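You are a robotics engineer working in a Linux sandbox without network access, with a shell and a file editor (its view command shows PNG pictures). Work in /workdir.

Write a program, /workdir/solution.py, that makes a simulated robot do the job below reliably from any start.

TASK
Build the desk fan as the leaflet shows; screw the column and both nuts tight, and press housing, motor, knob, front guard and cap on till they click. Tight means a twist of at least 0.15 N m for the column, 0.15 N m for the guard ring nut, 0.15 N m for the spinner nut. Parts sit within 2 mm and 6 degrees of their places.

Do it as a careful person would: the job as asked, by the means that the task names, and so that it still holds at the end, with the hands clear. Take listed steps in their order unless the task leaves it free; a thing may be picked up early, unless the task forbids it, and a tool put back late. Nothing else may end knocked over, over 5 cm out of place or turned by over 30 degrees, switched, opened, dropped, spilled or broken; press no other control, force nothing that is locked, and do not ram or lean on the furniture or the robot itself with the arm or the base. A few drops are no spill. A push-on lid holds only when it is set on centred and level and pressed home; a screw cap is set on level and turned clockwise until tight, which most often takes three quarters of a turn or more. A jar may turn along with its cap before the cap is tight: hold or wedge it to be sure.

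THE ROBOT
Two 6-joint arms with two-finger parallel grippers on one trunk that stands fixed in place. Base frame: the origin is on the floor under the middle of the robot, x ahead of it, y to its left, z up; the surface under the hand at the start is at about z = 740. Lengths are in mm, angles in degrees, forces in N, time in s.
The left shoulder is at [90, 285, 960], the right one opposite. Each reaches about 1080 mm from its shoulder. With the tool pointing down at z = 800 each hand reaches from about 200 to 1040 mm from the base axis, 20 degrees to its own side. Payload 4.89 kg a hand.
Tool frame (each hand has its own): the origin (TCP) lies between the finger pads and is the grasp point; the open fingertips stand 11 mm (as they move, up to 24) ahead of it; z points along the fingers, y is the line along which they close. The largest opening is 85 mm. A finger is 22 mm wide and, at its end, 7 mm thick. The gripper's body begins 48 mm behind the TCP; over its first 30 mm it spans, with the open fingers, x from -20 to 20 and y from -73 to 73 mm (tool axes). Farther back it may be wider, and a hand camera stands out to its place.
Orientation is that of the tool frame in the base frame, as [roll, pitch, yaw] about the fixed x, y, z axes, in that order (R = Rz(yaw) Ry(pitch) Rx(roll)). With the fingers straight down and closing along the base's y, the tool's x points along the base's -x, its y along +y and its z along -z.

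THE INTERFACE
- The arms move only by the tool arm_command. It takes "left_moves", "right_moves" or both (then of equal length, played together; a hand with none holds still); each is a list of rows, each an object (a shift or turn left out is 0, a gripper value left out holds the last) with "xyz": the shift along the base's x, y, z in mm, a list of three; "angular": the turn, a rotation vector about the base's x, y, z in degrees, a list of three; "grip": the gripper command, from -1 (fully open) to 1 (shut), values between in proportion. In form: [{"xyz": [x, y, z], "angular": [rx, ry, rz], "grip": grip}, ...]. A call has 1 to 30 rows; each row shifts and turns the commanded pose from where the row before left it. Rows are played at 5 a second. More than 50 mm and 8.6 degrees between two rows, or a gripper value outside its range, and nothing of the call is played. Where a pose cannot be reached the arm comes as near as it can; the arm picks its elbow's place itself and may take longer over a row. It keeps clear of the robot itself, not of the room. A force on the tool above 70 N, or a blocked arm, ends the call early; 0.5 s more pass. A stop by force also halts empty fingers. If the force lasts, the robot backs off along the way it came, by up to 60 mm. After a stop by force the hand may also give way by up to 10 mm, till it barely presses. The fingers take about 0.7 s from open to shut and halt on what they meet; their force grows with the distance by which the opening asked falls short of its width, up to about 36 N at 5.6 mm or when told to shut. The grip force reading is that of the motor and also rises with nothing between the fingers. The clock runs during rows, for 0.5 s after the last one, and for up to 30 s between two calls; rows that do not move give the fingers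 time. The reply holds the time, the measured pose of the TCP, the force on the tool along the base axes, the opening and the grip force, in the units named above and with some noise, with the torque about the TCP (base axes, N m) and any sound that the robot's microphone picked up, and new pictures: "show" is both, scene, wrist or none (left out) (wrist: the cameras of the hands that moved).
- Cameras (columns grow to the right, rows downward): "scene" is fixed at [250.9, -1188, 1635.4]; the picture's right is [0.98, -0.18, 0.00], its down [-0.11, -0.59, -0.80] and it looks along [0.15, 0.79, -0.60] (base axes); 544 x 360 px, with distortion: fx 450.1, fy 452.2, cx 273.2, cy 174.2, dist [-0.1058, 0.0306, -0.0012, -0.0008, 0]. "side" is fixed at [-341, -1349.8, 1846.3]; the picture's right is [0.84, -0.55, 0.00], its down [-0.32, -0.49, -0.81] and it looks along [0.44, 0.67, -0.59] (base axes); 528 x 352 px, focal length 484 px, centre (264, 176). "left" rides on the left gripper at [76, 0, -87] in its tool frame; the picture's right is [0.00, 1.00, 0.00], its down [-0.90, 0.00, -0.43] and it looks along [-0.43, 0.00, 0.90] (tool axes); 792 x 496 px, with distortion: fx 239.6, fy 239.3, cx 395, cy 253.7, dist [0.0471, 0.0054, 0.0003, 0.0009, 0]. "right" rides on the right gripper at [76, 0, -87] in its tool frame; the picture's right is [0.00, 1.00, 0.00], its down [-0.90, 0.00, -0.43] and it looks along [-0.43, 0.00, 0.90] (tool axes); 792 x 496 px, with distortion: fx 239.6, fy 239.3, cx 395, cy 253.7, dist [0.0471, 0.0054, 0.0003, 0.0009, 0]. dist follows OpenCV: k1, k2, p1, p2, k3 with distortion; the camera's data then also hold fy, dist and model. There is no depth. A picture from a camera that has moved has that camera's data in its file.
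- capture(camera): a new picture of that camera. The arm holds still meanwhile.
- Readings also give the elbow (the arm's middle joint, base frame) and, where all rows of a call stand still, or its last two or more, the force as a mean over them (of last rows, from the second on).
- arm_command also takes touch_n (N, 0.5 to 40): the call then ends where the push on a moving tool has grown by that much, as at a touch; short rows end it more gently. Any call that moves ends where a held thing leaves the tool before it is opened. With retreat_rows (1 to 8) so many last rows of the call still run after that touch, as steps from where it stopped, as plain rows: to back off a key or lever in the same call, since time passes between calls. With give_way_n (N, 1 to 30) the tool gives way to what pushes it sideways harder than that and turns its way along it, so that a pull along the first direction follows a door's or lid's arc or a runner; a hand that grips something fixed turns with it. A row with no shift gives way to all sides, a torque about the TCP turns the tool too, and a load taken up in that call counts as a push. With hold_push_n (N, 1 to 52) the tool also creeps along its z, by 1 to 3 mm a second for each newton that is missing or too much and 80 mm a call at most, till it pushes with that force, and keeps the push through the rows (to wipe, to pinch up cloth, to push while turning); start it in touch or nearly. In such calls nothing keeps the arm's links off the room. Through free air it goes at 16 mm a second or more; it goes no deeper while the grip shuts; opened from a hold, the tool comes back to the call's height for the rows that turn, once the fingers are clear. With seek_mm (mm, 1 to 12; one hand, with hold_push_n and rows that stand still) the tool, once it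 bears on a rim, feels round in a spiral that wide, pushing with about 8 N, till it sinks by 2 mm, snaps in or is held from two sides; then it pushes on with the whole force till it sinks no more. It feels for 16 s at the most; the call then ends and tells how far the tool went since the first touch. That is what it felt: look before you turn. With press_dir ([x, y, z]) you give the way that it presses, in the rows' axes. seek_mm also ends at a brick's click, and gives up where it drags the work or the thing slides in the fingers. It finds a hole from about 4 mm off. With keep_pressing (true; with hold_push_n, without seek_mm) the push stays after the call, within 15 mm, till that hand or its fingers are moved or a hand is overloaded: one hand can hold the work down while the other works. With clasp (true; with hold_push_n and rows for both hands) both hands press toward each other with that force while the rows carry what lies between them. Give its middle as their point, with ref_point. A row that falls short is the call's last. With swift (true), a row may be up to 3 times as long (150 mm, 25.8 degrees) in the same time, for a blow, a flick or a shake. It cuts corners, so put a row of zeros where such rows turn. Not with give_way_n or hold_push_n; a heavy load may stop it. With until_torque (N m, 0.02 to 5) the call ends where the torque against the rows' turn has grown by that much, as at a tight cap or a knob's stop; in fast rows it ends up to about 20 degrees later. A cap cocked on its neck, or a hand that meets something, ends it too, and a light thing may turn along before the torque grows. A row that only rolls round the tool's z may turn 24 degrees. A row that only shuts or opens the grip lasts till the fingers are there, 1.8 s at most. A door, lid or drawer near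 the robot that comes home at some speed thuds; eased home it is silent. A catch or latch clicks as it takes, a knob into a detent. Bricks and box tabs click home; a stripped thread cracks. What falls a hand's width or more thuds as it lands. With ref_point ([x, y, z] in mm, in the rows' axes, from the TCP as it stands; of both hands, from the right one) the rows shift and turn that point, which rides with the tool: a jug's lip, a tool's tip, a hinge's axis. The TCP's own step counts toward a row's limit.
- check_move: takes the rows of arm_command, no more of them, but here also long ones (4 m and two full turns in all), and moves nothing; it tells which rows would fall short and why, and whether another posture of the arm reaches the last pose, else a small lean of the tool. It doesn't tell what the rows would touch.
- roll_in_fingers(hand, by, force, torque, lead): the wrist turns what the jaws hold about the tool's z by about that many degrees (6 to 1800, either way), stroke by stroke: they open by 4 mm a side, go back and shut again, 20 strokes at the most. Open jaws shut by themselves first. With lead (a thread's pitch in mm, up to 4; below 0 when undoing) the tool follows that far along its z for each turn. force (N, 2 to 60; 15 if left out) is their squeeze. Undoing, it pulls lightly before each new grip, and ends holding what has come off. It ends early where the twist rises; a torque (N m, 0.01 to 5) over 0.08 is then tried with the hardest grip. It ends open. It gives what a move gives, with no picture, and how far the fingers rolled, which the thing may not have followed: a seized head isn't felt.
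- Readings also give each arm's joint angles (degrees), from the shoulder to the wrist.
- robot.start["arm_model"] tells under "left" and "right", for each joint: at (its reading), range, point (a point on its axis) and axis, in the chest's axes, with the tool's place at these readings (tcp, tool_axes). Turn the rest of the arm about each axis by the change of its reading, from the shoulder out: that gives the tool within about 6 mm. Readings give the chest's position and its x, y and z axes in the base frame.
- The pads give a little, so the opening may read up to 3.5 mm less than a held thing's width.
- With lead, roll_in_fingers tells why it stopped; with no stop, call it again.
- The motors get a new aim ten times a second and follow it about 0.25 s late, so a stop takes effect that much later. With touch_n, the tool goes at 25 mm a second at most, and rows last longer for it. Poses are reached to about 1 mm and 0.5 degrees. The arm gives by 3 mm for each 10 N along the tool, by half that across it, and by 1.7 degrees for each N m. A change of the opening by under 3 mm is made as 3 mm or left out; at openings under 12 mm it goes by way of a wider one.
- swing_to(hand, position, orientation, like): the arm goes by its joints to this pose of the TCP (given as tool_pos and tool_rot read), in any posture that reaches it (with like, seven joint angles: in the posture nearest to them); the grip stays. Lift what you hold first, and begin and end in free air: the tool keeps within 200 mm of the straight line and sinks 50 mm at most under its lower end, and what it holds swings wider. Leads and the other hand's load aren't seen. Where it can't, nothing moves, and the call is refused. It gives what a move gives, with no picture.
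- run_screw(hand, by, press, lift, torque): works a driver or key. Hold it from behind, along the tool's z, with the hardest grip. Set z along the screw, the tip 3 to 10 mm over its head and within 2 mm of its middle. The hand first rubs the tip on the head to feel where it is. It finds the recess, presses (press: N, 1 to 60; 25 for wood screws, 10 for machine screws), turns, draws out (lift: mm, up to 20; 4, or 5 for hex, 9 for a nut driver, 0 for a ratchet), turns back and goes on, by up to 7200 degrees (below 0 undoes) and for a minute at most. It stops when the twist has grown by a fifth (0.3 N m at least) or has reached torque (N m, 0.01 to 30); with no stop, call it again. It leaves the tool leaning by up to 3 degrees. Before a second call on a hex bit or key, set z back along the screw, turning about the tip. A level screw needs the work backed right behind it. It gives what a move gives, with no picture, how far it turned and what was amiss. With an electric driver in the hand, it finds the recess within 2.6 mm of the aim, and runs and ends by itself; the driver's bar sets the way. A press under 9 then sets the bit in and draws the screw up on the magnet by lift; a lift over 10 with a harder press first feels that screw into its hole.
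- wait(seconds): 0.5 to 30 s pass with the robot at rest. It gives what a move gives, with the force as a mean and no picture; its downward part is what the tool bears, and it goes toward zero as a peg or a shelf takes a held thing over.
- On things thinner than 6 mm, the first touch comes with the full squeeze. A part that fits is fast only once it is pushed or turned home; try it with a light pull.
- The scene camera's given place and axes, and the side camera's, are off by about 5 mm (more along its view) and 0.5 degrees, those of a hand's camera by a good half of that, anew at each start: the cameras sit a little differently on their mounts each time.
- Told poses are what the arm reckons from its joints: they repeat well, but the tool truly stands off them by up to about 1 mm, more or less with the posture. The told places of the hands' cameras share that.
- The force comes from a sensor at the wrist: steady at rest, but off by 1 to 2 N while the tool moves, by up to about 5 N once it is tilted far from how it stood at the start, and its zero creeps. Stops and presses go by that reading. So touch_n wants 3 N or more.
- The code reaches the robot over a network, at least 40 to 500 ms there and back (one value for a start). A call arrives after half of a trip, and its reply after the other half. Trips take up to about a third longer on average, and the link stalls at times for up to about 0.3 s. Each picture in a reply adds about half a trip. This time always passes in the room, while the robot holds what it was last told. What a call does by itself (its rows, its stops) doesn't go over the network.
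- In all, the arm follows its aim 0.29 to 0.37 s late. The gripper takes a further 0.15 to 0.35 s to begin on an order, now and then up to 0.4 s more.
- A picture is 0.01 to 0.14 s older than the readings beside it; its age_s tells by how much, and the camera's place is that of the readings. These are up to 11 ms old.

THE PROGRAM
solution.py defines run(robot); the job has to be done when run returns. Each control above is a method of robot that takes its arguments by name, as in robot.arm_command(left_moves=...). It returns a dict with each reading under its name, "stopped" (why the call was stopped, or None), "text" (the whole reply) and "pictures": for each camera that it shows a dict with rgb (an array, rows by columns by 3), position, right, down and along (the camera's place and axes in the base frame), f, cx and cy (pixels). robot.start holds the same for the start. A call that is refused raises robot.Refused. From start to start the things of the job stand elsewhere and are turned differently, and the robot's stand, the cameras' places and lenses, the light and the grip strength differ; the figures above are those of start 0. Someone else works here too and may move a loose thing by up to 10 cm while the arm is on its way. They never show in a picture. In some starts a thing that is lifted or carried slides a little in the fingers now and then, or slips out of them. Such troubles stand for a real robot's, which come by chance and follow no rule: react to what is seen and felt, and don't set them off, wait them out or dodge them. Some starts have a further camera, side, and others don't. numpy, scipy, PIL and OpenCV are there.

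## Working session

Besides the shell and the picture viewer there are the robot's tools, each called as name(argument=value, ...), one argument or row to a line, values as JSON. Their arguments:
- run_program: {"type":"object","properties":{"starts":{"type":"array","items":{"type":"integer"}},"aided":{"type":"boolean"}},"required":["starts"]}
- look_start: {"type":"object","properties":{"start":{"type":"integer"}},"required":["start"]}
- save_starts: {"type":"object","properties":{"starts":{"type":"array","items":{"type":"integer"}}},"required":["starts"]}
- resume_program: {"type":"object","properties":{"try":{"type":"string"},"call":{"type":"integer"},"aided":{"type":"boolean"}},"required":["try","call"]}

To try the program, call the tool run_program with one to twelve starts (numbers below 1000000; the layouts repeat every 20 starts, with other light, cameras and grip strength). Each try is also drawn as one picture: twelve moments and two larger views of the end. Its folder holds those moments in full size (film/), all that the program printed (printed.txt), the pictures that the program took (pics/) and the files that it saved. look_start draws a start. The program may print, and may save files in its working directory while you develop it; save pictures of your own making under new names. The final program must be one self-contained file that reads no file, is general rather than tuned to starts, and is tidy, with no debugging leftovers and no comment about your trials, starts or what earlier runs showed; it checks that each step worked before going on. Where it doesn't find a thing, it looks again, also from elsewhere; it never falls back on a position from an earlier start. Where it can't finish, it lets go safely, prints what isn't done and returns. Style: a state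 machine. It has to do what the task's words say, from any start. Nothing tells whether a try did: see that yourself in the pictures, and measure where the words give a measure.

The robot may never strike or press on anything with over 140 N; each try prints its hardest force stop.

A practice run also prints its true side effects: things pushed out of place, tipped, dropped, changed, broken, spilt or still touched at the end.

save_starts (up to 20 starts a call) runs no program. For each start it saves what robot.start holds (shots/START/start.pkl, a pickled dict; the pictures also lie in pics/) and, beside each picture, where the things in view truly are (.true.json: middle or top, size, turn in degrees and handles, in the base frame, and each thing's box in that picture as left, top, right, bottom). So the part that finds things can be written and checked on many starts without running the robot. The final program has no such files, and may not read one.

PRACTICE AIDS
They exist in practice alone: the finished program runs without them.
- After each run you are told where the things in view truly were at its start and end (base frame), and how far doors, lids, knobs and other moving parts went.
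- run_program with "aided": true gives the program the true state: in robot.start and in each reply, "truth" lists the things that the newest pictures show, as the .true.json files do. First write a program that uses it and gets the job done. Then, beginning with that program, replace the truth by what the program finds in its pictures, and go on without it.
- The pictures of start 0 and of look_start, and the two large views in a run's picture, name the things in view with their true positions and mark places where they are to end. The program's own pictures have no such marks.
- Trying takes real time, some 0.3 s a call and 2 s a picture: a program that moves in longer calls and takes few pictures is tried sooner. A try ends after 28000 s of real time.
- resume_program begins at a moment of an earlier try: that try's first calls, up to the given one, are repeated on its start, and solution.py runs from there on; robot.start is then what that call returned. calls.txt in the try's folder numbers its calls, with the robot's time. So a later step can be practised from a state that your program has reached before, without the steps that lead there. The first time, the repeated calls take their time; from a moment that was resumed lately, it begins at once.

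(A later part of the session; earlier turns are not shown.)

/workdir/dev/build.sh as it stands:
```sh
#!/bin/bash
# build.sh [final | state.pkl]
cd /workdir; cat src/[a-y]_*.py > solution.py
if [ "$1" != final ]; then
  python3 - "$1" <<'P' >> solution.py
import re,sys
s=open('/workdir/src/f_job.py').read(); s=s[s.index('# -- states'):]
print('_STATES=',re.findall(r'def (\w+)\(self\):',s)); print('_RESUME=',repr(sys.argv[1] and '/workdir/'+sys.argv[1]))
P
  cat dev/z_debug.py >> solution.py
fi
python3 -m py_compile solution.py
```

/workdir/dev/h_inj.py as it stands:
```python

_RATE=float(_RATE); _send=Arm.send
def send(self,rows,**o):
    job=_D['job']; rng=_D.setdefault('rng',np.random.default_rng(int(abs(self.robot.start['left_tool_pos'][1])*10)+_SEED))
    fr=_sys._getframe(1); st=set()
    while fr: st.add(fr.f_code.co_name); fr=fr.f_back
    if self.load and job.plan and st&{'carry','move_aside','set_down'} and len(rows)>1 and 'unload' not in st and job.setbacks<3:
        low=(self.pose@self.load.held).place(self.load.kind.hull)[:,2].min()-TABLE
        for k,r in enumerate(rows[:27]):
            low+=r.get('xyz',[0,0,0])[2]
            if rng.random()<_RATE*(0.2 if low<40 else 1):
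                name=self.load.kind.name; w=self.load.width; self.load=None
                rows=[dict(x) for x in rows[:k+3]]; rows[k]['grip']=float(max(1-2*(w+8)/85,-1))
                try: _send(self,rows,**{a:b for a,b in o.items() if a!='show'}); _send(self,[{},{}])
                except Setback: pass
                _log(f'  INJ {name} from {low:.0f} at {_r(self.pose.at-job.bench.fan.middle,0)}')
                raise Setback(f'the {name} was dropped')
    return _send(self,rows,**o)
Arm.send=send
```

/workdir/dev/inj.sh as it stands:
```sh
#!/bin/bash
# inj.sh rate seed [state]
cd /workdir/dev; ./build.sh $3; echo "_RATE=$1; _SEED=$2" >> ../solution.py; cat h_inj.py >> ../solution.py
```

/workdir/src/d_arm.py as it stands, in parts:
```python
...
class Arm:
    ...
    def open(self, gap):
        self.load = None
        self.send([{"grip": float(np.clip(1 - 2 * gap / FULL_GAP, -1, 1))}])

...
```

run_program(
  starts=[300,301,302,304,305,307,308,315,318,319,306,312],
  aided=true,
)

```text
start 300: the program ran to its end; ended at 1475 s after 761 calls; force stops 0; side effects: none; picture: runs/063_start300/film.png
truly, at the start (base frame, mm): desk fan base middle [450.0, -33.0, 769.0], turned -89.0 degrees; ballast weight middle [339.0, -62.0, 751.0], turned 157.0 degrees; ballast weight middle [302.0, 280.0, 751.0], turned 162.0 degrees; battery pack middle [628.0, 326.0, 751.0], turned -106.0 degrees; speed switch middle [350.0, 250.0, 759.0], turned -135.0 degrees; base cover middle [432.0, 127.0, 755.0], turned 163.0 degrees; rear guard middle [502.0, 337.0, 760.0], turned -94.0 degrees; propeller middle [522.0, -201.0, 752.0], turned 94.0 degrees; column middle [327.0, 384.0, 754.0], turned 167.0 degrees; speed knob middle [560.0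, 62.0, 747.0], turned -107.0 degrees; motor housing middle [370.0, -206.0, 770.0], turned -90.0 degrees; desk fan motor middle [281.0, -158.0, 754.0], turned 111.0 degrees; guard ring nut middle [343.0, -291.0, 746.0], turned -89.0 degrees; spinner nut middle [303.0, -401.0, 749.0], turned -116.0 degrees; front guard middle [510.0, -405.0, 767.0], turned -61.0 degrees; hub cap middle [582.0, -58.0, 747.0], turned -85.0 degrees
truly, at the end (base frame, mm): desk fan base middle [445.0, -29.0, 769.0], turned -89.0 degrees; ballast weight middle [445.0, 3.0, 755.0], turned 91.0 degrees; ballast weight middle [446.0, -61.0, 755.0], turned -89.0 degrees; battery pack middle [478.0, -28.0, 755.0], turned 91.0 degrees; speed switch middle [409.0, -29.0, 763.0], turned 1.0 degrees; base cover middle [445.0, -29.0, 769.0], turned -88.0 degrees; rear guard middle [445.0, -29.0, 904.0], turned -151.0 degrees; propeller middle [444.0, -28.0, 924.0], turned 96.0 degrees; column middle [445.0, -29.0, 817.0], turned -144.0 degrees; speed knob middle [409.0, -29.0, 782.0], turned 167.0 degrees; motor housing middle [445.0, -29.0, 869.0], turned -81.0 degrees; desk fan motor middle [445.0, -29.0, 910.0], turned -66.0 degrees; guard ring nut middle [445.0, -29.0, 893.0], turned -83.0 degrees; spinner nut middle [445.0, -29.0, 945.0], turned -130.0 degrees; front guard middle [445.0, -29.0, 945.0], turned -17.0 degrees; hub cap middle [445.0, -29.0, 970.0], turned -42.0 degrees
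inspect: the ballast weight is not where it was
the fan is built

start 301: the program ran to its end; ended at 1366 s after 669 calls; force stops 0; side effects: none; picture: runs/063_start301/film.png
truly, at the start (base frame, mm): desk fan base middle [701.0, 28.0, 769.0], turned -95.0 degrees; ballast weight middle [764.0, -129.0, 751.0], turned 37.0 degrees; ballast weight middle [642.0, 143.0, 751.0], turned 68.0 degrees; battery pack middle [678.0, 192.0, 751.0], turned 8.0 degrees; speed switch middle [901.0, 126.0, 759.0], turned -167.0 degrees; base cover middle [803.0, 183.0, 755.0], turned -94.0 degrees; rear guard middle [843.0, 384.0, 760.0], turned -101.0 degrees; propeller middle [870.0, -145.0, 752.0], turned 180.0 degrees; column middle [637.0, 376.0, 773.0], turned -112.0 degrees; speed knob middle [915.0, 58.0, 747.0], turned -88.0 degrees; motor housing middle [675.0, -122.0, 770.0], turned -69.0 degrees; desk fan motor middle [598.0, -94.0, 778.0], turned -62.0 degrees; guard ring nut middle [604.0, -258.0, 746.0], turned -97.0 degrees; spinner nut middle [641.0, -328.0, 749.0], turned -133.0 degrees; front guard middle [782.0, -297.0, 767.0], turned -87.0 degrees; hub cap middle [902.0, -31.0, 747.0], turned -93.0 degrees
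truly, at the end (base frame, mm): desk fan base middle [707.0, 30.0, 769.0], turned -97.0 degrees; ballast weight middle [711.0, 62.0, 755.0], turned 83.0 degrees; ballast weight middle [704.0, -1.0, 755.0], turned -97.0 degrees; battery pack middle [740.0, 26.0, 755.0], turned -97.0 degrees; speed switch middle [672.0, 34.0, 763.0], turned -7.0 degrees; base cover middle [707.0, 30.0, 769.0], turned -97.0 degrees; rear guard middle [706.0, 30.0, 904.0], turned -134.0 degrees; propeller middle [706.0, 28.0, 924.0], turned 177.0 degrees; column middle [707.0, 30.0, 817.0], turned -161.0 degrees; speed knob middle [672.0, 34.0, 782.0], turned -154.0 degrees; motor housing middle [707.0, 30.0, 869.0], turned -71.0 degrees; desk fan motor middle [707.0, 30.0, 910.0], turned -53.0 degrees; guard ring nut middle [707.0, 30.0, 893.0], turned -88.0 degrees; spinner nut middle [707.0, 30.0, 945.0], turned -139.0 degrees; front guard middle [706.0, 30.0, 945.0], turned -56.0 degrees; hub cap middle [706.0, 30.0, 970.0], turned -64.0 degrees
carry: the ballast weight slipped out of the fingers
carry: the motor housing slipped out of the fingers
pick: the fingers did not close on the hub cap
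the fan is built

start 302: the program ran to its end; ended at 1305 s after 597 calls; force stops 0; side effects: none; picture: runs/063_start302/film.png
truly, at the start (base frame, mm): desk fan base middle [649.0, -10.0, 769.0], turned -82.0 degrees; ballast weight middle [559.0, 289.0, 751.0], turned 79.0 degrees; ballast weight middle [590.0, 101.0, 751.0], turned 131.0 degrees; battery pack middle [666.0, 387.0, 751.0], turned -70.0 degrees; speed switch middle [525.0, 67.0, 759.0], turned 105.0 degrees; base cover middle [706.0, 144.0, 755.0], turned -89.0 degrees; rear guard middle [785.0, 332.0, 760.0], turned -95.0 degrees; propeller middle [672.0, -194.0, 752.0], turned 122.0 degrees; column middle [642.0, 300.0, 754.0], turned 143.0 degrees; speed knob middle [759.0, 33.0, 747.0], turned -86.0 degrees; motor housing middle [525.0, -88.0, 770.0], turned -67.0 degrees; desk fan motor middle [472.0, -223.0, 778.0], turned -60.0 degrees; guard ring nut middle [534.0, -328.0, 746.0], turned -101.0 degrees; spinner nut middle [547.0, -398.0, 749.0], turned -75.0 degrees; front guard middle [708.0, -386.0, 767.0], turned -113.0 degrees; hub cap middle [769.0, -61.0, 747.0], turned -86.0 degrees
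truly, at the end (base frame, mm): desk fan base middle [652.0, -9.0, 769.0], turned -75.0 degrees; ballast weight middle [661.0, -40.0, 755.0], turned -75.0 degrees; ballast weight middle [644.0, 21.0, 755.0], turned 105.0 degrees; battery pack middle [684.0, -1.0, 755.0], turned -75.0 degrees; speed switch middle [617.0, -18.0, 763.0], turned 15.0 degrees; base cover middle [653.0, -9.0, 769.0], turned -75.0 degrees; rear guard middle [651.0, -9.0, 904.0], turned -117.0 degrees; propeller middle [650.0, -9.0, 924.0], turned 125.0 degrees; column middle [652.0, -9.0, 817.0], turned -160.0 degrees; speed knob middle [617.0, -18.0, 782.0], turned -87.0 degrees; motor housing middle [652.0, -9.0, 869.0], turned -59.0 degrees; desk fan motor middle [652.0, -9.0, 910.0], turned -35.0 degrees; guard ring nut middle [652.0, -9.0, 893.0], turned -73.0 degrees; spinner nut middle [652.0, -9.0, 945.0], turned -53.0 degrees; front guard middle [651.0, -9.0, 945.0], turned -83.0 degrees; hub cap middle [651.0, -9.0, 970.0], turned -119.0 degrees
carry: the speed switch slipped out of the fingers
verify: the spinner nut does not show in its seat
the fan is built

start 304: the program ran to its end; ended at 1378 s after 646 calls; force stops 0; side effects: none; picture: runs/063_start304/film.png
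truly, at the start (base frame, mm): desk fan base middle [637.0, -18.0, 769.0], turned -91.0 degrees; ballast weight middle [474.0, 297.0, 751.0], turned 77.0 degrees; ballast weight middle [530.0, 120.0, 751.0], turned 151.0 degrees; battery pack middle [604.0, 383.0, 751.0], turned 21.0 degrees; speed switch middle [539.0, 29.0, 759.0], turned 152.0 degrees; base cover middle [686.0, 142.0, 755.0], turned -98.0 degrees; rear guard middle [739.0, 364.0, 760.0], turned -71.0 degrees; propeller middle [750.0, -171.0, 752.0], turned 162.0 degrees; column middle [544.0, 350.0, 754.0], turned -96.0 degrees; speed knob middle [738.0, -31.0, 747.0], turned -96.0 degrees; motor housing middle [523.0, -150.0, 770.0], turned -142.0 degrees; desk fan motor middle [644.0, -216.0, 778.0], turned -111.0 degrees; guard ring nut middle [557.0, -288.0, 746.0], turned -74.0 degrees; spinner nut middle [476.0, -292.0, 749.0], turned -121.0 degrees; front guard middle [774.0, -370.0, 767.0], turned -147.0 degrees; hub cap middle [799.0, -33.0, 747.0], turned -80.0 degrees
truly, at the end (base frame, mm): desk fan base middle [639.0, -18.0, 769.0], turned -94.0 degrees; ballast weight middle [637.0, -50.0, 755.0], turned -94.0 degrees; ballast weight middle [642.0, 13.0, 755.0], turned 86.0 degrees; battery pack middle [672.0, -21.0, 755.0], turned -94.0 degrees; speed switch middle [603.0, -16.0, 763.0], turned -94.0 degrees; base cover middle [639.0, -19.0, 769.0], turned -94.0 degrees; rear guard middle [640.0, -18.0, 904.0], turned -101.0 degrees; propeller middle [638.0, -20.0, 924.0], turned 159.0 degrees; column middle [639.0, -18.0, 817.0], turned 157.0 degrees; speed knob middle [603.0, -16.0, 782.0], turned -86.0 degrees; motor housing middle [639.0, -18.0, 869.0], turned -130.0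 degrees; desk fan motor middle [639.0, -18.0, 910.0], turned -98.0 degrees; guard ring nut middle [639.0, -18.0, 893.0], turned -64.0 degrees; spinner nut middle [639.0, -18.0, 945.0], turned -131.0 degrees; front guard middle [640.0, -18.0, 945.0], turned -121.0 degrees; hub cap middle [640.0, -18.0, 970.0], turned -119.0 degrees
carry: the ballast weight slipped out of the fingers
the fan is built

start 305: the program ran to its end; ended at 1251 s after 569 calls; force stops 0; side effects: none; picture: runs/063_start305/film.png
truly, at the start (base frame, mm): desk fan base middle [584.0, 37.0, 769.0], turned 31.0 degrees; ballast weight middle [746.0, 101.0, 751.0], turned -128.0 degrees; ballast weight middle [667.0, 170.0, 751.0], turned 15.0 degrees; battery pack middle [607.0, 205.0, 751.0], turned -136.0 degrees; speed switch middle [783.0, -79.0, 759.0], turned -25.0 degrees; base cover middle [853.0, 151.0, 755.0], turned 0.0 degrees; rear guard middle [822.0, 364.0, 760.0], turned -106.0 degrees; propeller middle [836.0, -181.0, 752.0], turned -160.0 degrees; column middle [677.0, 356.0, 754.0], turned 53.0 degrees; speed knob middle [734.0, -72.0, 747.0], turned -54.0 degrees; motor housing middle [655.0, -104.0, 770.0], turned -161.0 degrees; desk fan motor middle [644.0, -246.0, 754.0], turned -34.0 degrees; guard ring nut middle [659.0, -329.0, 746.0], turned -38.0 degrees; spinner nut middle [787.0, -287.0, 749.0], turned -80.0 degrees; front guard middle [804.0, -404.0, 767.0], turned -82.0 degrees; hub cap middle [786.0, 7.0, 747.0], turned -101.0 degrees
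truly, at the end (base frame, mm): desk fan base middle [586.0, 37.0, 769.0], turned 29.0 degrees; ballast weight middle [613.0, 53.0, 755.0], turned -151.0 degrees; ballast weight middle [558.0, 22.0, 755.0], turned -151.0 degrees; battery pack middle [570.0, 66.0, 755.0], turned -151.0 degrees; speed switch middle [604.0, 5.0, 763.0], turned -151.0 degrees; base cover middle [586.0, 37.0, 769.0], turned 29.0 degrees; rear guard middle [586.0, 38.0, 904.0], turned -143.0 degrees; propeller middle [587.0, 35.0, 924.0], turned -140.0 degrees; column middle [586.0, 37.0, 817.0], turned -147.0 degrees; speed knob middle [604.0, 5.0, 782.0], turned -100.0 degrees; motor housing middle [586.0, 37.0, 869.0], turned -149.0 degrees; desk fan motor middle [586.0, 37.0, 910.0], turned 129.0 degrees; guard ring nut middle [586.0, 37.0, 893.0], turned -16.0 degrees; spinner nut middle [586.0, 37.0, 945.0], turned -75.0 degrees; front guard middle [586.0, 38.0, 945.0], turned -38.0 degrees; hub cap middle [586.0, 38.0, 970.0], turned -88.0 degrees
the fan is built

start 307: the program ran to its end; ended at 1132 s after 534 calls; force stops 0; side effects: none; picture: runs/063_start307/film.png
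truly, at the start (base frame, mm): desk fan base middle [607.0, 19.0, 769.0], turned -130.0 degrees; ballast weight middle [609.0, 305.0, 751.0], turned 65.0 degrees; ballast weight middle [599.0, 411.0, 751.0], turned 179.0 degrees; battery pack middle [824.0, 428.0, 751.0], turned 111.0 degrees; speed switch middle [675.0, 137.0, 759.0], turned 148.0 degrees; base cover middle [821.0, 109.0, 755.0], turned -90.0 degrees; rear guard middle [814.0, 311.0, 760.0], turned -90.0 degrees; propeller middle [789.0, -189.0, 752.0], turned -178.0 degrees; column middle [678.0, 398.0, 754.0], turned 177.0 degrees; speed knob middle [872.0, 10.0, 747.0], turned 2.0 degrees; motor housing middle [635.0, -117.0, 770.0], turned -102.0 degrees; desk fan motor middle [621.0, -249.0, 778.0], turned -115.0 degrees; guard ring nut middle [683.0, -263.0, 746.0], turned -90.0 degrees; spinner nut middle [642.0, -377.0, 749.0], turned 138.0 degrees; front guard middle [879.0, -358.0, 767.0], turned -71.0 degrees; hub cap middle [759.0, -82.0, 747.0], turned 38.0 degrees
truly, at the end (base frame, mm): desk fan base middle [606.0, 17.0, 769.0], turned -133.0 degrees; ballast weight middle [584.0, -7.0, 755.0], turned -133.0 degrees; ballast weight middle [628.0, 40.0, 755.0], turned -133.0 degrees; battery pack middle [630.0, -6.0, 755.0], turned -133.0 degrees; base cover middle [606.0, 17.0, 769.0], turned -133.0 degrees; rear guard middle [605.0, 17.0, 904.0], turned -123.0 degrees; propeller middle [606.0, 15.0, 924.0], turned -179.0 degrees; column middle [606.0, 17.0, 817.0], turned -158.0 degrees; speed knob middle [580.0, 42.0, 782.0], turned 78.0 degrees; motor housing middle [606.0, 17.0, 869.0], turned -88.0 degrees; desk fan motor middle [606.0, 17.0, 910.0], turned -97.0 degrees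; guard ring nut middle [606.0, 17.0, 893.0], turned -68.0 degrees; spinner nut middle [606.0, 17.0, 945.0], turned 146.0 degrees; front guard middle [605.0, 17.0, 945.0], turned -42.0 degrees; hub cap middle [605.0, 17.0, 970.0], turned 52.0 degrees
the fan is built

start 308: the program ran to its end; ended at 1139 s after 578 calls; force stops 0; side effects: none; picture: runs/063_start308/film.png
truly, at the start (base frame, mm): desk fan base middle [745.0, 35.0, 769.0], turned -90.0 degrees; ballast weight middle [628.0, 190.0, 751.0], turned -100.0 degrees; ballast weight middle [640.0, 138.0, 751.0], turned -94.0 degrees; battery pack middle [651.0, 338.0, 751.0], turned 93.0 degrees; speed switch middle [567.0, 149.0, 759.0], turned -32.0 degrees; base cover middle [810.0, 196.0, 755.0], turned -97.0 degrees; rear guard middle [789.0, 388.0, 760.0], turned 177.0 degrees; propeller middle [832.0, -143.0, 752.0], turned 117.0 degrees; column middle [652.0, 399.0, 773.0], turned -91.0 degrees; speed knob middle [845.0, 64.0, 747.0], turned -97.0 degrees; motor housing middle [621.0, 26.0, 770.0], turned 116.0 degrees; desk fan motor middle [688.0, -166.0, 778.0], turned -90.0 degrees; guard ring nut middle [661.0, -261.0, 746.0], turned -66.0 degrees; spinner nut middle [600.0, -350.0, 749.0], turned -61.0 degrees; front guard middle [802.0, -322.0, 767.0], turned -78.0 degrees; hub cap middle [870.0, -7.0, 747.0], turned -142.0 degrees
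truly, at the end (base frame, mm): desk fan base middle [750.0, 36.0, 769.0], turned -92.0 degrees; ballast weight middle [750.0, 68.0, 755.0], turned -91.0 degrees; ballast weight middle [749.0, 4.0, 755.0], turned 88.0 degrees; battery pack middle [783.0, 35.0, 755.0], turned 88.0 degrees; speed switch middle [714.0, 36.0, 763.0], turned -92.0 degrees; base cover middle [750.0, 36.0, 769.0], turned -91.0 degrees; rear guard middle [751.0, 36.0, 904.0], turned 148.0 degrees; propeller middle [748.0, 35.0, 924.0], turned 124.0 degrees; column middle [750.0, 36.0, 817.0], turned -134.0 degrees; speed knob middle [714.0, 36.0, 782.0], turned -128.0 degrees; motor housing middle [750.0, 36.0, 869.0], turned 113.0 degrees; desk fan motor middle [750.0, 36.0, 910.0], turned -80.0 degrees; guard ring nut middle [750.0, 36.0, 893.0], turned -71.0 degrees; spinner nut middle [750.0, 36.0, 945.0], turned -55.0 degrees; front guard middle [751.0, 36.0, 945.0], turned -50.0 degrees; hub cap middle [751.0, 36.0, 970.0], turned -115.0 degrees
inspect: the speed switch is not where it was
the fan is built

start 315: the program ran to its end; ended at 1435 s after 753 calls; force stops 0; side effects: none; picture: runs/063_start315/film.png
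truly, at the start (base frame, mm): desk fan base middle [407.0, -36.0, 769.0], turned -92.0 degrees; ballast weight middle [284.0, 75.0, 751.0], turned 154.0 degrees; ballast weight middle [405.0, 75.0, 751.0], turned -11.0 degrees; battery pack middle [349.0, 214.0, 751.0], turned 177.0 degrees; speed switch middle [274.0, 363.0, 759.0], turned -110.0 degrees; base cover middle [524.0, 123.0, 755.0], turned -171.0 degrees; rear guard middle [577.0, 323.0, 760.0], turned -87.0 degrees; propeller middle [537.0, -196.0, 752.0], turned 119.0 degrees; column middle [387.0, 303.0, 754.0], turned -160.0 degrees; speed knob middle [517.0, 13.0, 747.0], turned -139.0 degrees; motor housing middle [279.0, -123.0, 770.0], turned -75.0 degrees; desk fan motor middle [347.0, -208.0, 778.0], turned -124.0 degrees; guard ring nut middle [333.0, -290.0, 746.0], turned -95.0 degrees; spinner nut middle [309.0, -355.0, 749.0], turned -83.0 degrees; front guard middle [491.0, -398.0, 767.0], turned -81.0 degrees; hub cap middle [572.0, -70.0, 747.0], turned -93.0 degrees
truly, at the end (base frame, mm): desk fan base middle [412.0, -39.0, 769.0], turned -94.0 degrees; ballast weight middle [410.0, -71.0, 755.0], turned -93.0 degrees; ballast weight middle [414.0, -7.0, 755.0], turned -94.0 degrees; battery pack middle [445.0, -41.0, 755.0], turned 87.0 degrees; speed switch middle [376.0, -37.0, 763.0], turned -4.0 degrees; base cover middle [412.0, -39.0, 769.0], turned -93.0 degrees; rear guard middle [411.0, -39.0, 904.0], turned -131.0 degrees; propeller middle [410.0, -40.0, 924.0], turned 134.0 degrees; column middle [412.0, -39.0, 817.0], turned -89.0 degrees; speed knob middle [376.0, -37.0, 782.0], turned -141.0 degrees; motor housing middle [412.0, -39.0, 869.0], turned -81.0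 degrees; desk fan motor middle [412.0, -39.0, 910.0], turned -117.0 degrees; guard ring nut middle [412.0, -39.0, 893.0], turned -86.0 degrees; spinner nut middle [412.0, -39.0, 945.0], turned -82.0 degrees; front guard middle [411.0, -39.0, 945.0], turned -40.0 degrees; hub cap middle [411.0, -39.0, 970.0], turned -67.0 degrees
inspect: the base cover is not where it was
carry: the base cover slipped out of the fingers
move_aside: the base cover slipped out of the fingers
the fan is built

start 318: the program ran to its end; ended at 1906 s after 785 calls; force stops 0; side effects: none; picture: runs/063_start318/film.png
truly, at the start (base frame, mm): desk fan base middle [542.0, 57.0, 769.0], turned -47.0 degrees; ballast weight middle [545.0, 201.0, 751.0], turned -77.0 degrees; ballast weight middle [579.0, 261.0, 751.0], turned 21.0 degrees; battery pack middle [524.0, 267.0, 751.0], turned 179.0 degrees; speed switch middle [603.0, 457.0, 759.0], turned 26.0 degrees; base cover middle [725.0, 129.0, 755.0], turned -85.0 degrees; rear guard middle [731.0, 321.0, 760.0], turned 5.0 degrees; propeller middle [704.0, -156.0, 752.0], turned 101.0 degrees; column middle [550.0, 388.0, 754.0], turned 81.0 degrees; speed knob middle [712.0, -28.0, 747.0], turned -101.0 degrees; motor housing middle [536.0, -90.0, 770.0], turned 178.0 degrees; desk fan motor middle [572.0, -222.0, 754.0], turned -84.0 degrees; guard ring nut middle [481.0, -246.0, 746.0], turned -76.0 degrees; spinner nut middle [550.0, -324.0, 749.0], turned 171.0 degrees; front guard middle [754.0, -369.0, 767.0], turned -78.0 degrees; hub cap middle [784.0, -23.0, 747.0], turned -169.0 degrees
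truly, at the end (base frame, mm): desk fan base middle [546.0, 52.0, 769.0], turned -52.0 degrees; ballast weight middle [566.0, 27.0, 755.0], turned 128.0 degrees; ballast weight middle [527.0, 77.0, 755.0], turned 128.0 degrees; battery pack middle [573.0, 73.0, 755.0], turned 128.0 degrees; speed switch middle [518.0, 29.0, 763.0], turned -52.0 degrees; base cover middle [546.0, 52.0, 769.0], turned -52.0 degrees; rear guard middle [546.0, 52.0, 904.0], turned -25.0 degrees; propeller middle [546.0, 50.0, 924.0], turned -148.0 degrees; column middle [546.0, 52.0, 817.0], turned -171.0 degrees; speed knob middle [518.0, 29.0, 782.0], turned -78.0 degrees; motor housing middle [546.0, 52.0, 869.0], turned 179.0 degrees; desk fan motor middle [546.0, 52.0, 910.0], turned 91.0 degrees; guard ring nut middle [546.0, 52.0, 893.0], turned -74.0 degrees; spinner nut middle [546.0, 52.0, 945.0], turned 156.0 degrees; front guard middle [546.0, 52.0, 945.0], turned -33.0 degrees; hub cap middle [546.0, 52.0, 970.0], turned -154.0 degrees
carry: the motor slipped out of the fingers
tighten: the spinner nut does not get tight
the fan is built

start 319: the program ran to its end; ended at 1290 s after 605 calls; force stops 0; side effects: none; picture: runs/063_start319/film.png
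truly, at the start (base frame, mm): desk fan base middle [547.0, 24.0, 769.0], turned 159.0 degrees; ballast weight middle [503.0, 241.0, 751.0], turned 5.0 degrees; ballast weight middle [600.0, 234.0, 751.0], turned 144.0 degrees; battery pack middle [629.0, 364.0, 751.0], turned 109.0 degrees; speed switch middle [549.0, 229.0, 759.0], turned 15.0 degrees; base cover middle [739.0, 146.0, 755.0], turned -67.0 degrees; rear guard middle [754.0, 361.0, 760.0], turned -94.0 degrees; propeller middle [693.0, -226.0, 752.0], turned -83.0 degrees; column middle [560.0, 340.0, 754.0], turned 19.0 degrees; speed knob middle [807.0, -1.0, 747.0], turned -80.0 degrees; motor housing middle [526.0, -136.0, 770.0], turned -71.0 degrees; desk fan motor middle [558.0, -244.0, 754.0], turned 19.0 degrees; guard ring nut middle [566.0, -323.0, 746.0], turned -95.0 degrees; spinner nut middle [556.0, -394.0, 749.0], turned -80.0 degrees; front guard middle [699.0, -405.0, 767.0], turned -85.0 degrees; hub cap middle [744.0, -89.0, 747.0], turned 94.0 degrees
truly, at the end (base frame, mm): desk fan base middle [547.0, 23.0, 769.0], turned 158.0 degrees; ballast weight middle [517.0, 35.0, 755.0], turned 158.0 degrees; ballast weight middle [577.0, 10.0, 755.0], turned -22.0 degrees; battery pack middle [535.0, -8.0, 755.0], turned -22.0 degrees; speed switch middle [561.0, 56.0, 763.0], turned 68.0 degrees; base cover middle [547.0, 22.0, 769.0], turned 157.0 degrees; rear guard middle [548.0, 23.0, 904.0], turned -128.0 degrees; propeller middle [549.0, 22.0, 924.0], turned -76.0 degrees; column middle [547.0, 23.0, 817.0], turned -164.0 degrees; speed knob middle [561.0, 56.0, 782.0], turned -103.0 degrees; motor housing middle [547.0, 23.0, 869.0], turned -71.0 degrees; desk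 fan motor middle [547.0, 23.0, 910.0], turned 140.0 degrees; guard ring nut middle [547.0, 23.0, 893.0], turned -79.0 degrees; spinner nut middle [547.0, 23.0, 945.0], turned -93.0 degrees; front guard middle [548.0, 23.0, 945.0], turned -48.0 degrees; hub cap middle [548.0, 23.0, 970.0], turned 101.0 degrees
inspect: the rear guard is not where it was
the fan is built

start 306: the program ran to its end; ended at 1224 s after 607 calls; force stops 0; side effects: none; picture: runs/063_start306/film.png
truly, at the start (base frame, mm): desk fan base middle [718.0, -30.0, 769.0], turned -86.0 degrees; ballast weight middle [573.0, -5.0, 751.0], turned 53.0 degrees; ballast weight middle [643.0, 144.0, 751.0], turned 36.0 degrees; battery pack middle [666.0, 69.0, 751.0], turned -4.0 degrees; speed switch middle [636.0, 301.0, 759.0], turned -144.0 degrees; base cover middle [813.0, 152.0, 755.0], turned -71.0 degrees; rear guard middle [818.0, 344.0, 760.0], turned -86.0 degrees; propeller middle [816.0, -213.0, 752.0], turned 98.0 degrees; column middle [626.0, 235.0, 773.0], turned -50.0 degrees; speed knob middle [866.0, -12.0, 747.0], turned -53.0 degrees; motor housing middle [598.0, -82.0, 770.0], turned -108.0 degrees; desk fan motor middle [576.0, -218.0, 754.0], turned -69.0 degrees; guard ring nut middle [650.0, -258.0, 746.0], turned -115.0 degrees; spinner nut middle [653.0, -362.0, 749.0], turned -68.0 degrees; front guard middle [834.0, -391.0, 767.0], turned -95.0 degrees; hub cap middle [836.0, -101.0, 747.0], turned -68.0 degrees
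truly, at the end (base frame, mm): desk fan base middle [720.0, -27.0, 769.0], turned -87.0 degrees; ballast weight middle [719.0, 5.0, 755.0], turned 93.0 degrees; ballast weight middle [721.0, -59.0, 755.0], turned -87.0 degrees; battery pack middle [752.0, -25.0, 755.0], turned -87.0 degrees; speed switch middle [684.0, -29.0, 763.0], turned 3.0 degrees; base cover middle [720.0, -27.0, 769.0], turned -87.0 degrees; rear guard middle [719.0, -27.0, 904.0], turned -124.0 degrees; propeller middle [718.0, -26.0, 924.0], turned 97.0 degrees; column middle [720.0, -27.0, 817.0], turned -92.0 degrees; speed knob middle [684.0, -29.0, 782.0], turned -5.0 degrees; motor housing middle [720.0, -27.0, 869.0], turned -109.0 degrees; desk fan motor middle [720.0, -27.0, 910.0], turned 101.0 degrees; guard ring nut middle [720.0, -27.0, 893.0], turned -122.0 degrees; spinner nut middle [720.0, -27.0, 945.0], turned -61.0 degrees; front guard middle [719.0, -27.0, 945.0], turned -65.0 degrees; hub cap middle [719.0, -27.0, 970.0], turned -92.0 degrees
the fan is built

start 312: the program ran to its end; ended at 1323 s after 524 calls; force stops 0; side effects: none; picture: runs/063_start312/film.png
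truly, at the start (base frame, mm): desk fan base middle [598.0, 48.0, 769.0], turned -3.0 degrees; ballast weight middle [570.0, 209.0, 751.0], turned 95.0 degrees; ballast weight middle [517.0, 308.0, 751.0], turned -73.0 degrees; battery pack middle [621.0, 343.0, 751.0], turned -75.0 degrees; speed switch middle [494.0, 79.0, 759.0], turned 150.0 degrees; base cover middle [762.0, 143.0, 755.0], turned -168.0 degrees; rear guard middle [758.0, 357.0, 760.0], turned -103.0 degrees; propeller middle [702.0, -192.0, 752.0], turned 138.0 degrees; column middle [513.0, 376.0, 773.0], turned -111.0 degrees; speed knob middle [693.0, -1.0, 747.0], turned -102.0 degrees; motor housing middle [538.0, -150.0, 770.0], turned 95.0 degrees; desk fan motor middle [534.0, -255.0, 778.0], turned -109.0 degrees; guard ring nut middle [540.0, -337.0, 746.0], turned -74.0 degrees; spinner nut middle [459.0, -270.0, 749.0], turned -99.0 degrees; front guard middle [761.0, -381.0, 767.0], turned -107.0 degrees; hub cap middle [786.0, -62.0, 747.0], turned 60.0 degrees
truly, at the end (base frame, mm): desk fan base middle [601.0, 56.0, 769.0], turned -5.0 degrees; ballast weight middle [632.0, 53.0, 755.0], turned -5.0 degrees; ballast weight middle [569.0, 59.0, 755.0], turned -5.0 degrees; battery pack middle [603.0, 89.0, 755.0], turned -5.0 degrees; speed switch middle [597.0, 21.0, 763.0], turned -5.0 degrees; base cover middle [600.0, 56.0, 769.0], turned -5.0 degrees; rear guard middle [600.0, 57.0, 904.0], turned -132.0 degrees; propeller middle [599.0, 55.0, 924.0], turned 147.0 degrees; column middle [601.0, 56.0, 817.0], turned -159.0 degrees; speed knob middle [597.0, 21.0, 782.0], turned -32.0 degrees; motor housing middle [601.0, 56.0, 869.0], turned 102.0 degrees; desk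 fan motor middle [601.0, 56.0, 910.0], turned -89.0 degrees; guard ring nut middle [601.0, 56.0, 893.0], turned -56.0 degrees; spinner nut middle [601.0, 56.0, 945.0], turned -137.0 degrees; front guard middle [600.0, 57.0, 945.0], turned -68.0 degrees; hub cap middle [600.0, 57.0, 970.0], turned 84.0 degrees
the fan is built
```

```bash
cd /workdir && sed -n '/^\[12\] insert/,/^\[13\] inspect/p' runs/063_start318/log.txt | grep -v "check" | cut -c1-235 | grep -v "tile_\|1x {} p" | head -90
```

```text
[12] insert c620 t1504 real 1111 
      c625 r 7x {'touch_n': 4} p[543.1, 52.9, 962.6] r[180.0, 0.1, 89.7] F[0.5, 0.7, 0.7] T[-0.1, 0.02, 0.01] g25.7 stopped in row 7 (right hand): the force on the tool changed by as much as was asked; the commanded pose now lies on th
[12] screw c625 t1513 real 1114 h 195.1 (start 202 home 196)
      c629 r 30x {'hold_push_n': 8, 'until_torque': 0.13} p[543.3, 53.1, 961.8] r[-180.0, 0.0, 69.7] F[-0.7, 0.4, 7.1] T[-0.03, 0.09, 0.03] g25.1
      c635 r 30x {'hold_push_n': 8, 'until_torque': 0.13} p[543.4, 53.3, 960.7] r[179.9, 0.0, 70.0] F[-1.3, 0.8, 7.1] T[-0.14, 0.04, 0.02] g24.8
      c645 r 30x {'hold_push_n': 8, 'until_torque': 0.13} p[543.8, 53.8, 959.8] r[179.7, 0.1, 70.3] F[-1.7, 0.3, 6.8] T[-0.17, 0.04, 0.03] g26.1
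      c652 r 30x {'hold_push_n': 8, 'until_torque': 0.13} p[543.4, 53.5, 959.9] r[-179.9, 0.2, 150.8] F[0.0, 0.8, 1.6] T[-0.13, -0.01, -0.08] g25.1 stopped in row 24 (right hand): the torque grew by the amount asked; the commanded pose
[12] tighten c652 t1591 real 1180 h 191.5 (start 202 home 196)
      c656 r 30x {'hold_push_n': 14, 'until_torque': 0.24} p[544.1, 53.9, 959.7] r[-179.6, 0.1, -109.0] F[-0.2, -0.7, 15.1] T[-0.38, -0.13, 0.06] g25.1
      c663 r 30x {'hold_push_n': 14, 'until_torque': 0.24} p[544.1, 53.9, 959.4] r[-179.9, -0.3, -108.8] F[-1.8, -0.7, 12.9] T[-0.11, 0.04, 0.05] g25.1
      c671 r 30x {'hold_push_n': 14, 'until_torque': 0.2} p[543.7, 54.1, 959.5] r[-179.9, -0.2, -108.9] F[0.8, 0.3, 14.9] T[-0.21, 0.09, 0.05] g26.1
      c680 r 30x {'hold_push_n': 14, 'until_torque': 0.2} p[544.1, 53.9, 959.4] r[-179.9, -0.1, -108.7] F[-1.4, 0.0, 14.8] T[-0.16, 0.15, 0.07] g25.7
  SETBACK the spinner nut does not get tight
[12] recover c680 t1672 real 1272 
[12] study c688 t1687 real 1287 
    case_167 spinner nut 5 views spot [543.0, 53.0, 951.0] FOUND [544.0, 52.0, 947.0] t1 score 1.06 err [-0.8, -1.6, 0.2] tyaw 43.0 tilt 0 foot 938.0
[12] choose c699 t1712 real 1301 
[12] prepare c699 t1712 real 1301 
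[12] pick c699 t1712 real 1301 left spinner nut tilt 0 aside None
      c704 l 6x {'touch_n': 5} p[543.6, 52.4, 964.6] r[-180.0, 0.4, -179.7] F[-0.1, 0.2, -0.1] T[0.0, -0.01, 0.0] g41.9
[12] insert c706 t1734 real 1309 
      c709 l 2x {'touch_n': 4} p[543.7, 52.9, 964.8] r[-179.9, 0.0, 179.9] F[0.6, 1.6, -0.5] T[-0.04, 0.0, 0.01] g26.1 stopped in row 2 (left hand): the force on the tool changed by as much as was asked; the commanded pose now lies on 
[12] screw c709 t1738 real 1314 h 198.2 (start 202 home 196)
      c710 l 19x {'hold_push_n': 8, 'until_torque': 0.13} p[545.5, 52.3, 964.5] r[-179.8, -0.5, -10.0] F[4.4, 1.0, 6.2] T[0.05, -0.08, 0.03] g26.1
      c717 l 30x {'hold_push_n': 8, 'until_torque': 0.13} p[546.5, 52.7, 964.3] r[180.0, 0.0, 9.8] F[-2.1, 0.4, 8.5] T[-0.03, -0.02, 0.01] g25.7
      c724 l 30x {'hold_push_n': 8, 'until_torque': 0.13} p[545.6, 52.3, 964.0] r[-180.0, -0.1, -140.4] F[-0.7, 0.9, -0.4] T[-0.09, -0.03, -0.1] g25.7 stopped in row 10 (left hand): the torque grew by the amount asked; the commanded po
[12] tighten c724 t1780 real 1350 h 196.4 (start 202 home 196)
      c728 l 30x {'hold_push_n': 14, 'until_torque': 0.24} p[546.1, 52.4, 963.7] r[-179.9, -0.4, -68.2] F[-0.7, 0.8, -0.1] T[-0.01, -0.02, -0.1] g26.1 stopped in row 8 (left hand): the torque grew by the amount asked; the commanded pos
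[12] release c728 t1790 real 1357 h 196.2 (start 202 home 196)
[12] verify c730 t1793 real 1358 
    v169 locate fan ok at [546.8, 52.2] yaw -0.1 moved 3.4 sup 0.98 sight 0.89 col 0.98/0.03 err [0.8, -0.8, 78.0] tyaw -52.0 tilt 0 foot 740.0
[12] advance c732 t1796 real 1360 
[13] choose c732 t1796 real 1360 now [([546.0, 53.0, 945.0], 0)]
[13] prepare c732 t1796 real 1360 
[13] inspect c732 t1796 real 1360 
```

```bash
cd /workdir && python3 - <<'E'
import re,glob,collections,numpy as np
H=collections.defaultdict(list)
for f in sorted(glob.glob('runs/0[4-6]*/log.txt')):
    prev=None
    for l in open(f):
        m=re.match(r'\[(\d+)\] (\w+) c(\d+).*?(?:h (\S+) \(start (\S+) home (\S+)\))?\s*$',l)
        if not m: continue
        if prev=='insert' and m[4]:
            e=float(m[4])-float(m[5]); H[int(m[1])].append(e)
            if e<-1.8: print(f[5:-8],m[1],m[2],'c'+m[3],round(e,1))
        prev=m[2]
for k in sorted(H): print(k,len(H[k]),np.percentile(H[k],[0,2,10,50]).round(1))
E
sed -n '/^\[12\] pick/,/^\[12\] screw/p' runs/063_start318/log.txt | head -12 | cut -c1-250
```

```text
040_start30 10 screw c468 -4.3
040_start31 10 screw c416 -3.3
040_start33 10 screw c370 -4.2
040_start34 10 screw c346 -4.1
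040_start35 10 screw c743 -4.1
040_start36 10 screw c374 -4.2
040_start37 10 screw c359 -2.2
040_start38 10 screw c448 -4.0
040_start39 10 screw c402 -4.0
042_start34 10 screw c419 -4.0
042_start35 10 screw c2522 -4.2
043_start41 10 screw c381 -4.4
043_start42 10 screw c344 -4.2
043_start43 10 screw c542 -2.5
043_start44 10 screw c393 -4.0
043_start46 10 screw c364 -3.9
043_start48 10 screw c370 -3.9
043_start54 10 screw c418 -4.0
048_start119 10 screw c423 -4.0
048_start130 10 screw c424 -5.0
048_start149 10 screw c451 -4.0
048_start150 10 screw c413 -4.6
048_start151 10 screw c333 -4.2
048_start152 9 release c339 -2.7
055_start200 4 release c209 -2.1
055_start200 10 screw c539 -4.5
056_start207 5 press c271 -2.1
063_start301 10 screw c432 -3.8
063_start302 10 screw c397 -4.2
063_start305 10 screw c407 -4.3
063_start307 10 screw c358 -4.2
063_start318 12 screw c625 -6.9
063_start318 12 screw c709 -3.8
0 61 [-0.1 -0.1 -0.1  0. ]
1 61 [-0.3 -0.2 -0.1  0. ]
2 53 [-0.5 -0.4 -0.2  0. ]
3 68 [-0.4 -0.3 -0.2  0. ]
4 64 [-2.1 -1.6 -0.3  0. ]
5 56 [-2.1 -1.6 -0.3  0. ]
6 47 [-0.2 -0.2 -0.   0. ]
7 51 [-0.7 -0.7 -0.6 -0.3]
8 50 [-0.1 -0.   0.   0. ]
9 50 [-2.7 -1.5 -1.2 -0.6]
10 50 [-5.  -4.6 -4.3 -3.6]
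11 50 [0. 0. 0. 0.]
12 49 [-6.9 -3.9 -0.   0. ]
13 51 [-0.4 -0.3 -0.1  0. ]
14 53 [-0.1 -0.1  0.   0. ]
[12] pick c614 t1489 real 1104 right spinner nut tilt 0 aside None
      c616 r 6x {'touch_n': 5} p[550.5, -325.1, 767.3] r[180.0, 0.0, 60.3] F[0.1, 0.6, 0.6] T[-0.09, 0.02, 0.0] g41.9
      c617 r 1x {} p[550.5, -325.1, 767.5] r[179.9, 0.0, 60.3] F[-0.4, 0.5, 0.9] T[-0.06, -0.06, -0.01] g25.7
[12] carry c618 t1497 real 1107 
[12] insert c620 t1504 real 1111 
      c625 r 7x {'touch_n': 4} p[543.1, 52.9, 962.6] r[180.0, 0.1, 89.7] F[0.5, 0.7, 0.7] T[-0.1, 0.02, 0.01] g25.7 stopped in row 7 (right hand): the force on the tool changed by as much as was asked; the commanded pose now lies on the row's line, a
[12] screw c625 t1513 real 1114 h 195.1 (start 202 home 196)
[12] pick c699 t1712 real 1301 left spinner nut tilt 0 aside None
      c701 l 1x {} p[429.9, 369.4, 1200.1] r[179.9, 0.1, 179.8] F[-0.1, 0.4, -1.2] T[-0.04, -0.02, -0.01] g41.9
      c704 l 6x {'touch_n': 5} p[543.6, 52.4, 964.6] r[-180.0, 0.4, -179.7] F[-0.1, 0.2, -0.1] T[0.0, -0.01, 0.0] g41.9
      c705 l 1x {} p[543.5, 52.8, 964.8] r[-180.0, 0.4, -179.7] F[-0.2, 2.3, -0.3] T[0.0, -0.02, 0.0] g26.1
[12] insert c706 t1734 real 1309 
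```

```bash
cd /workdir && dev/inj.sh 0.025 77 && python3 -m py_compile solution.py
```

```text
(no output)
```

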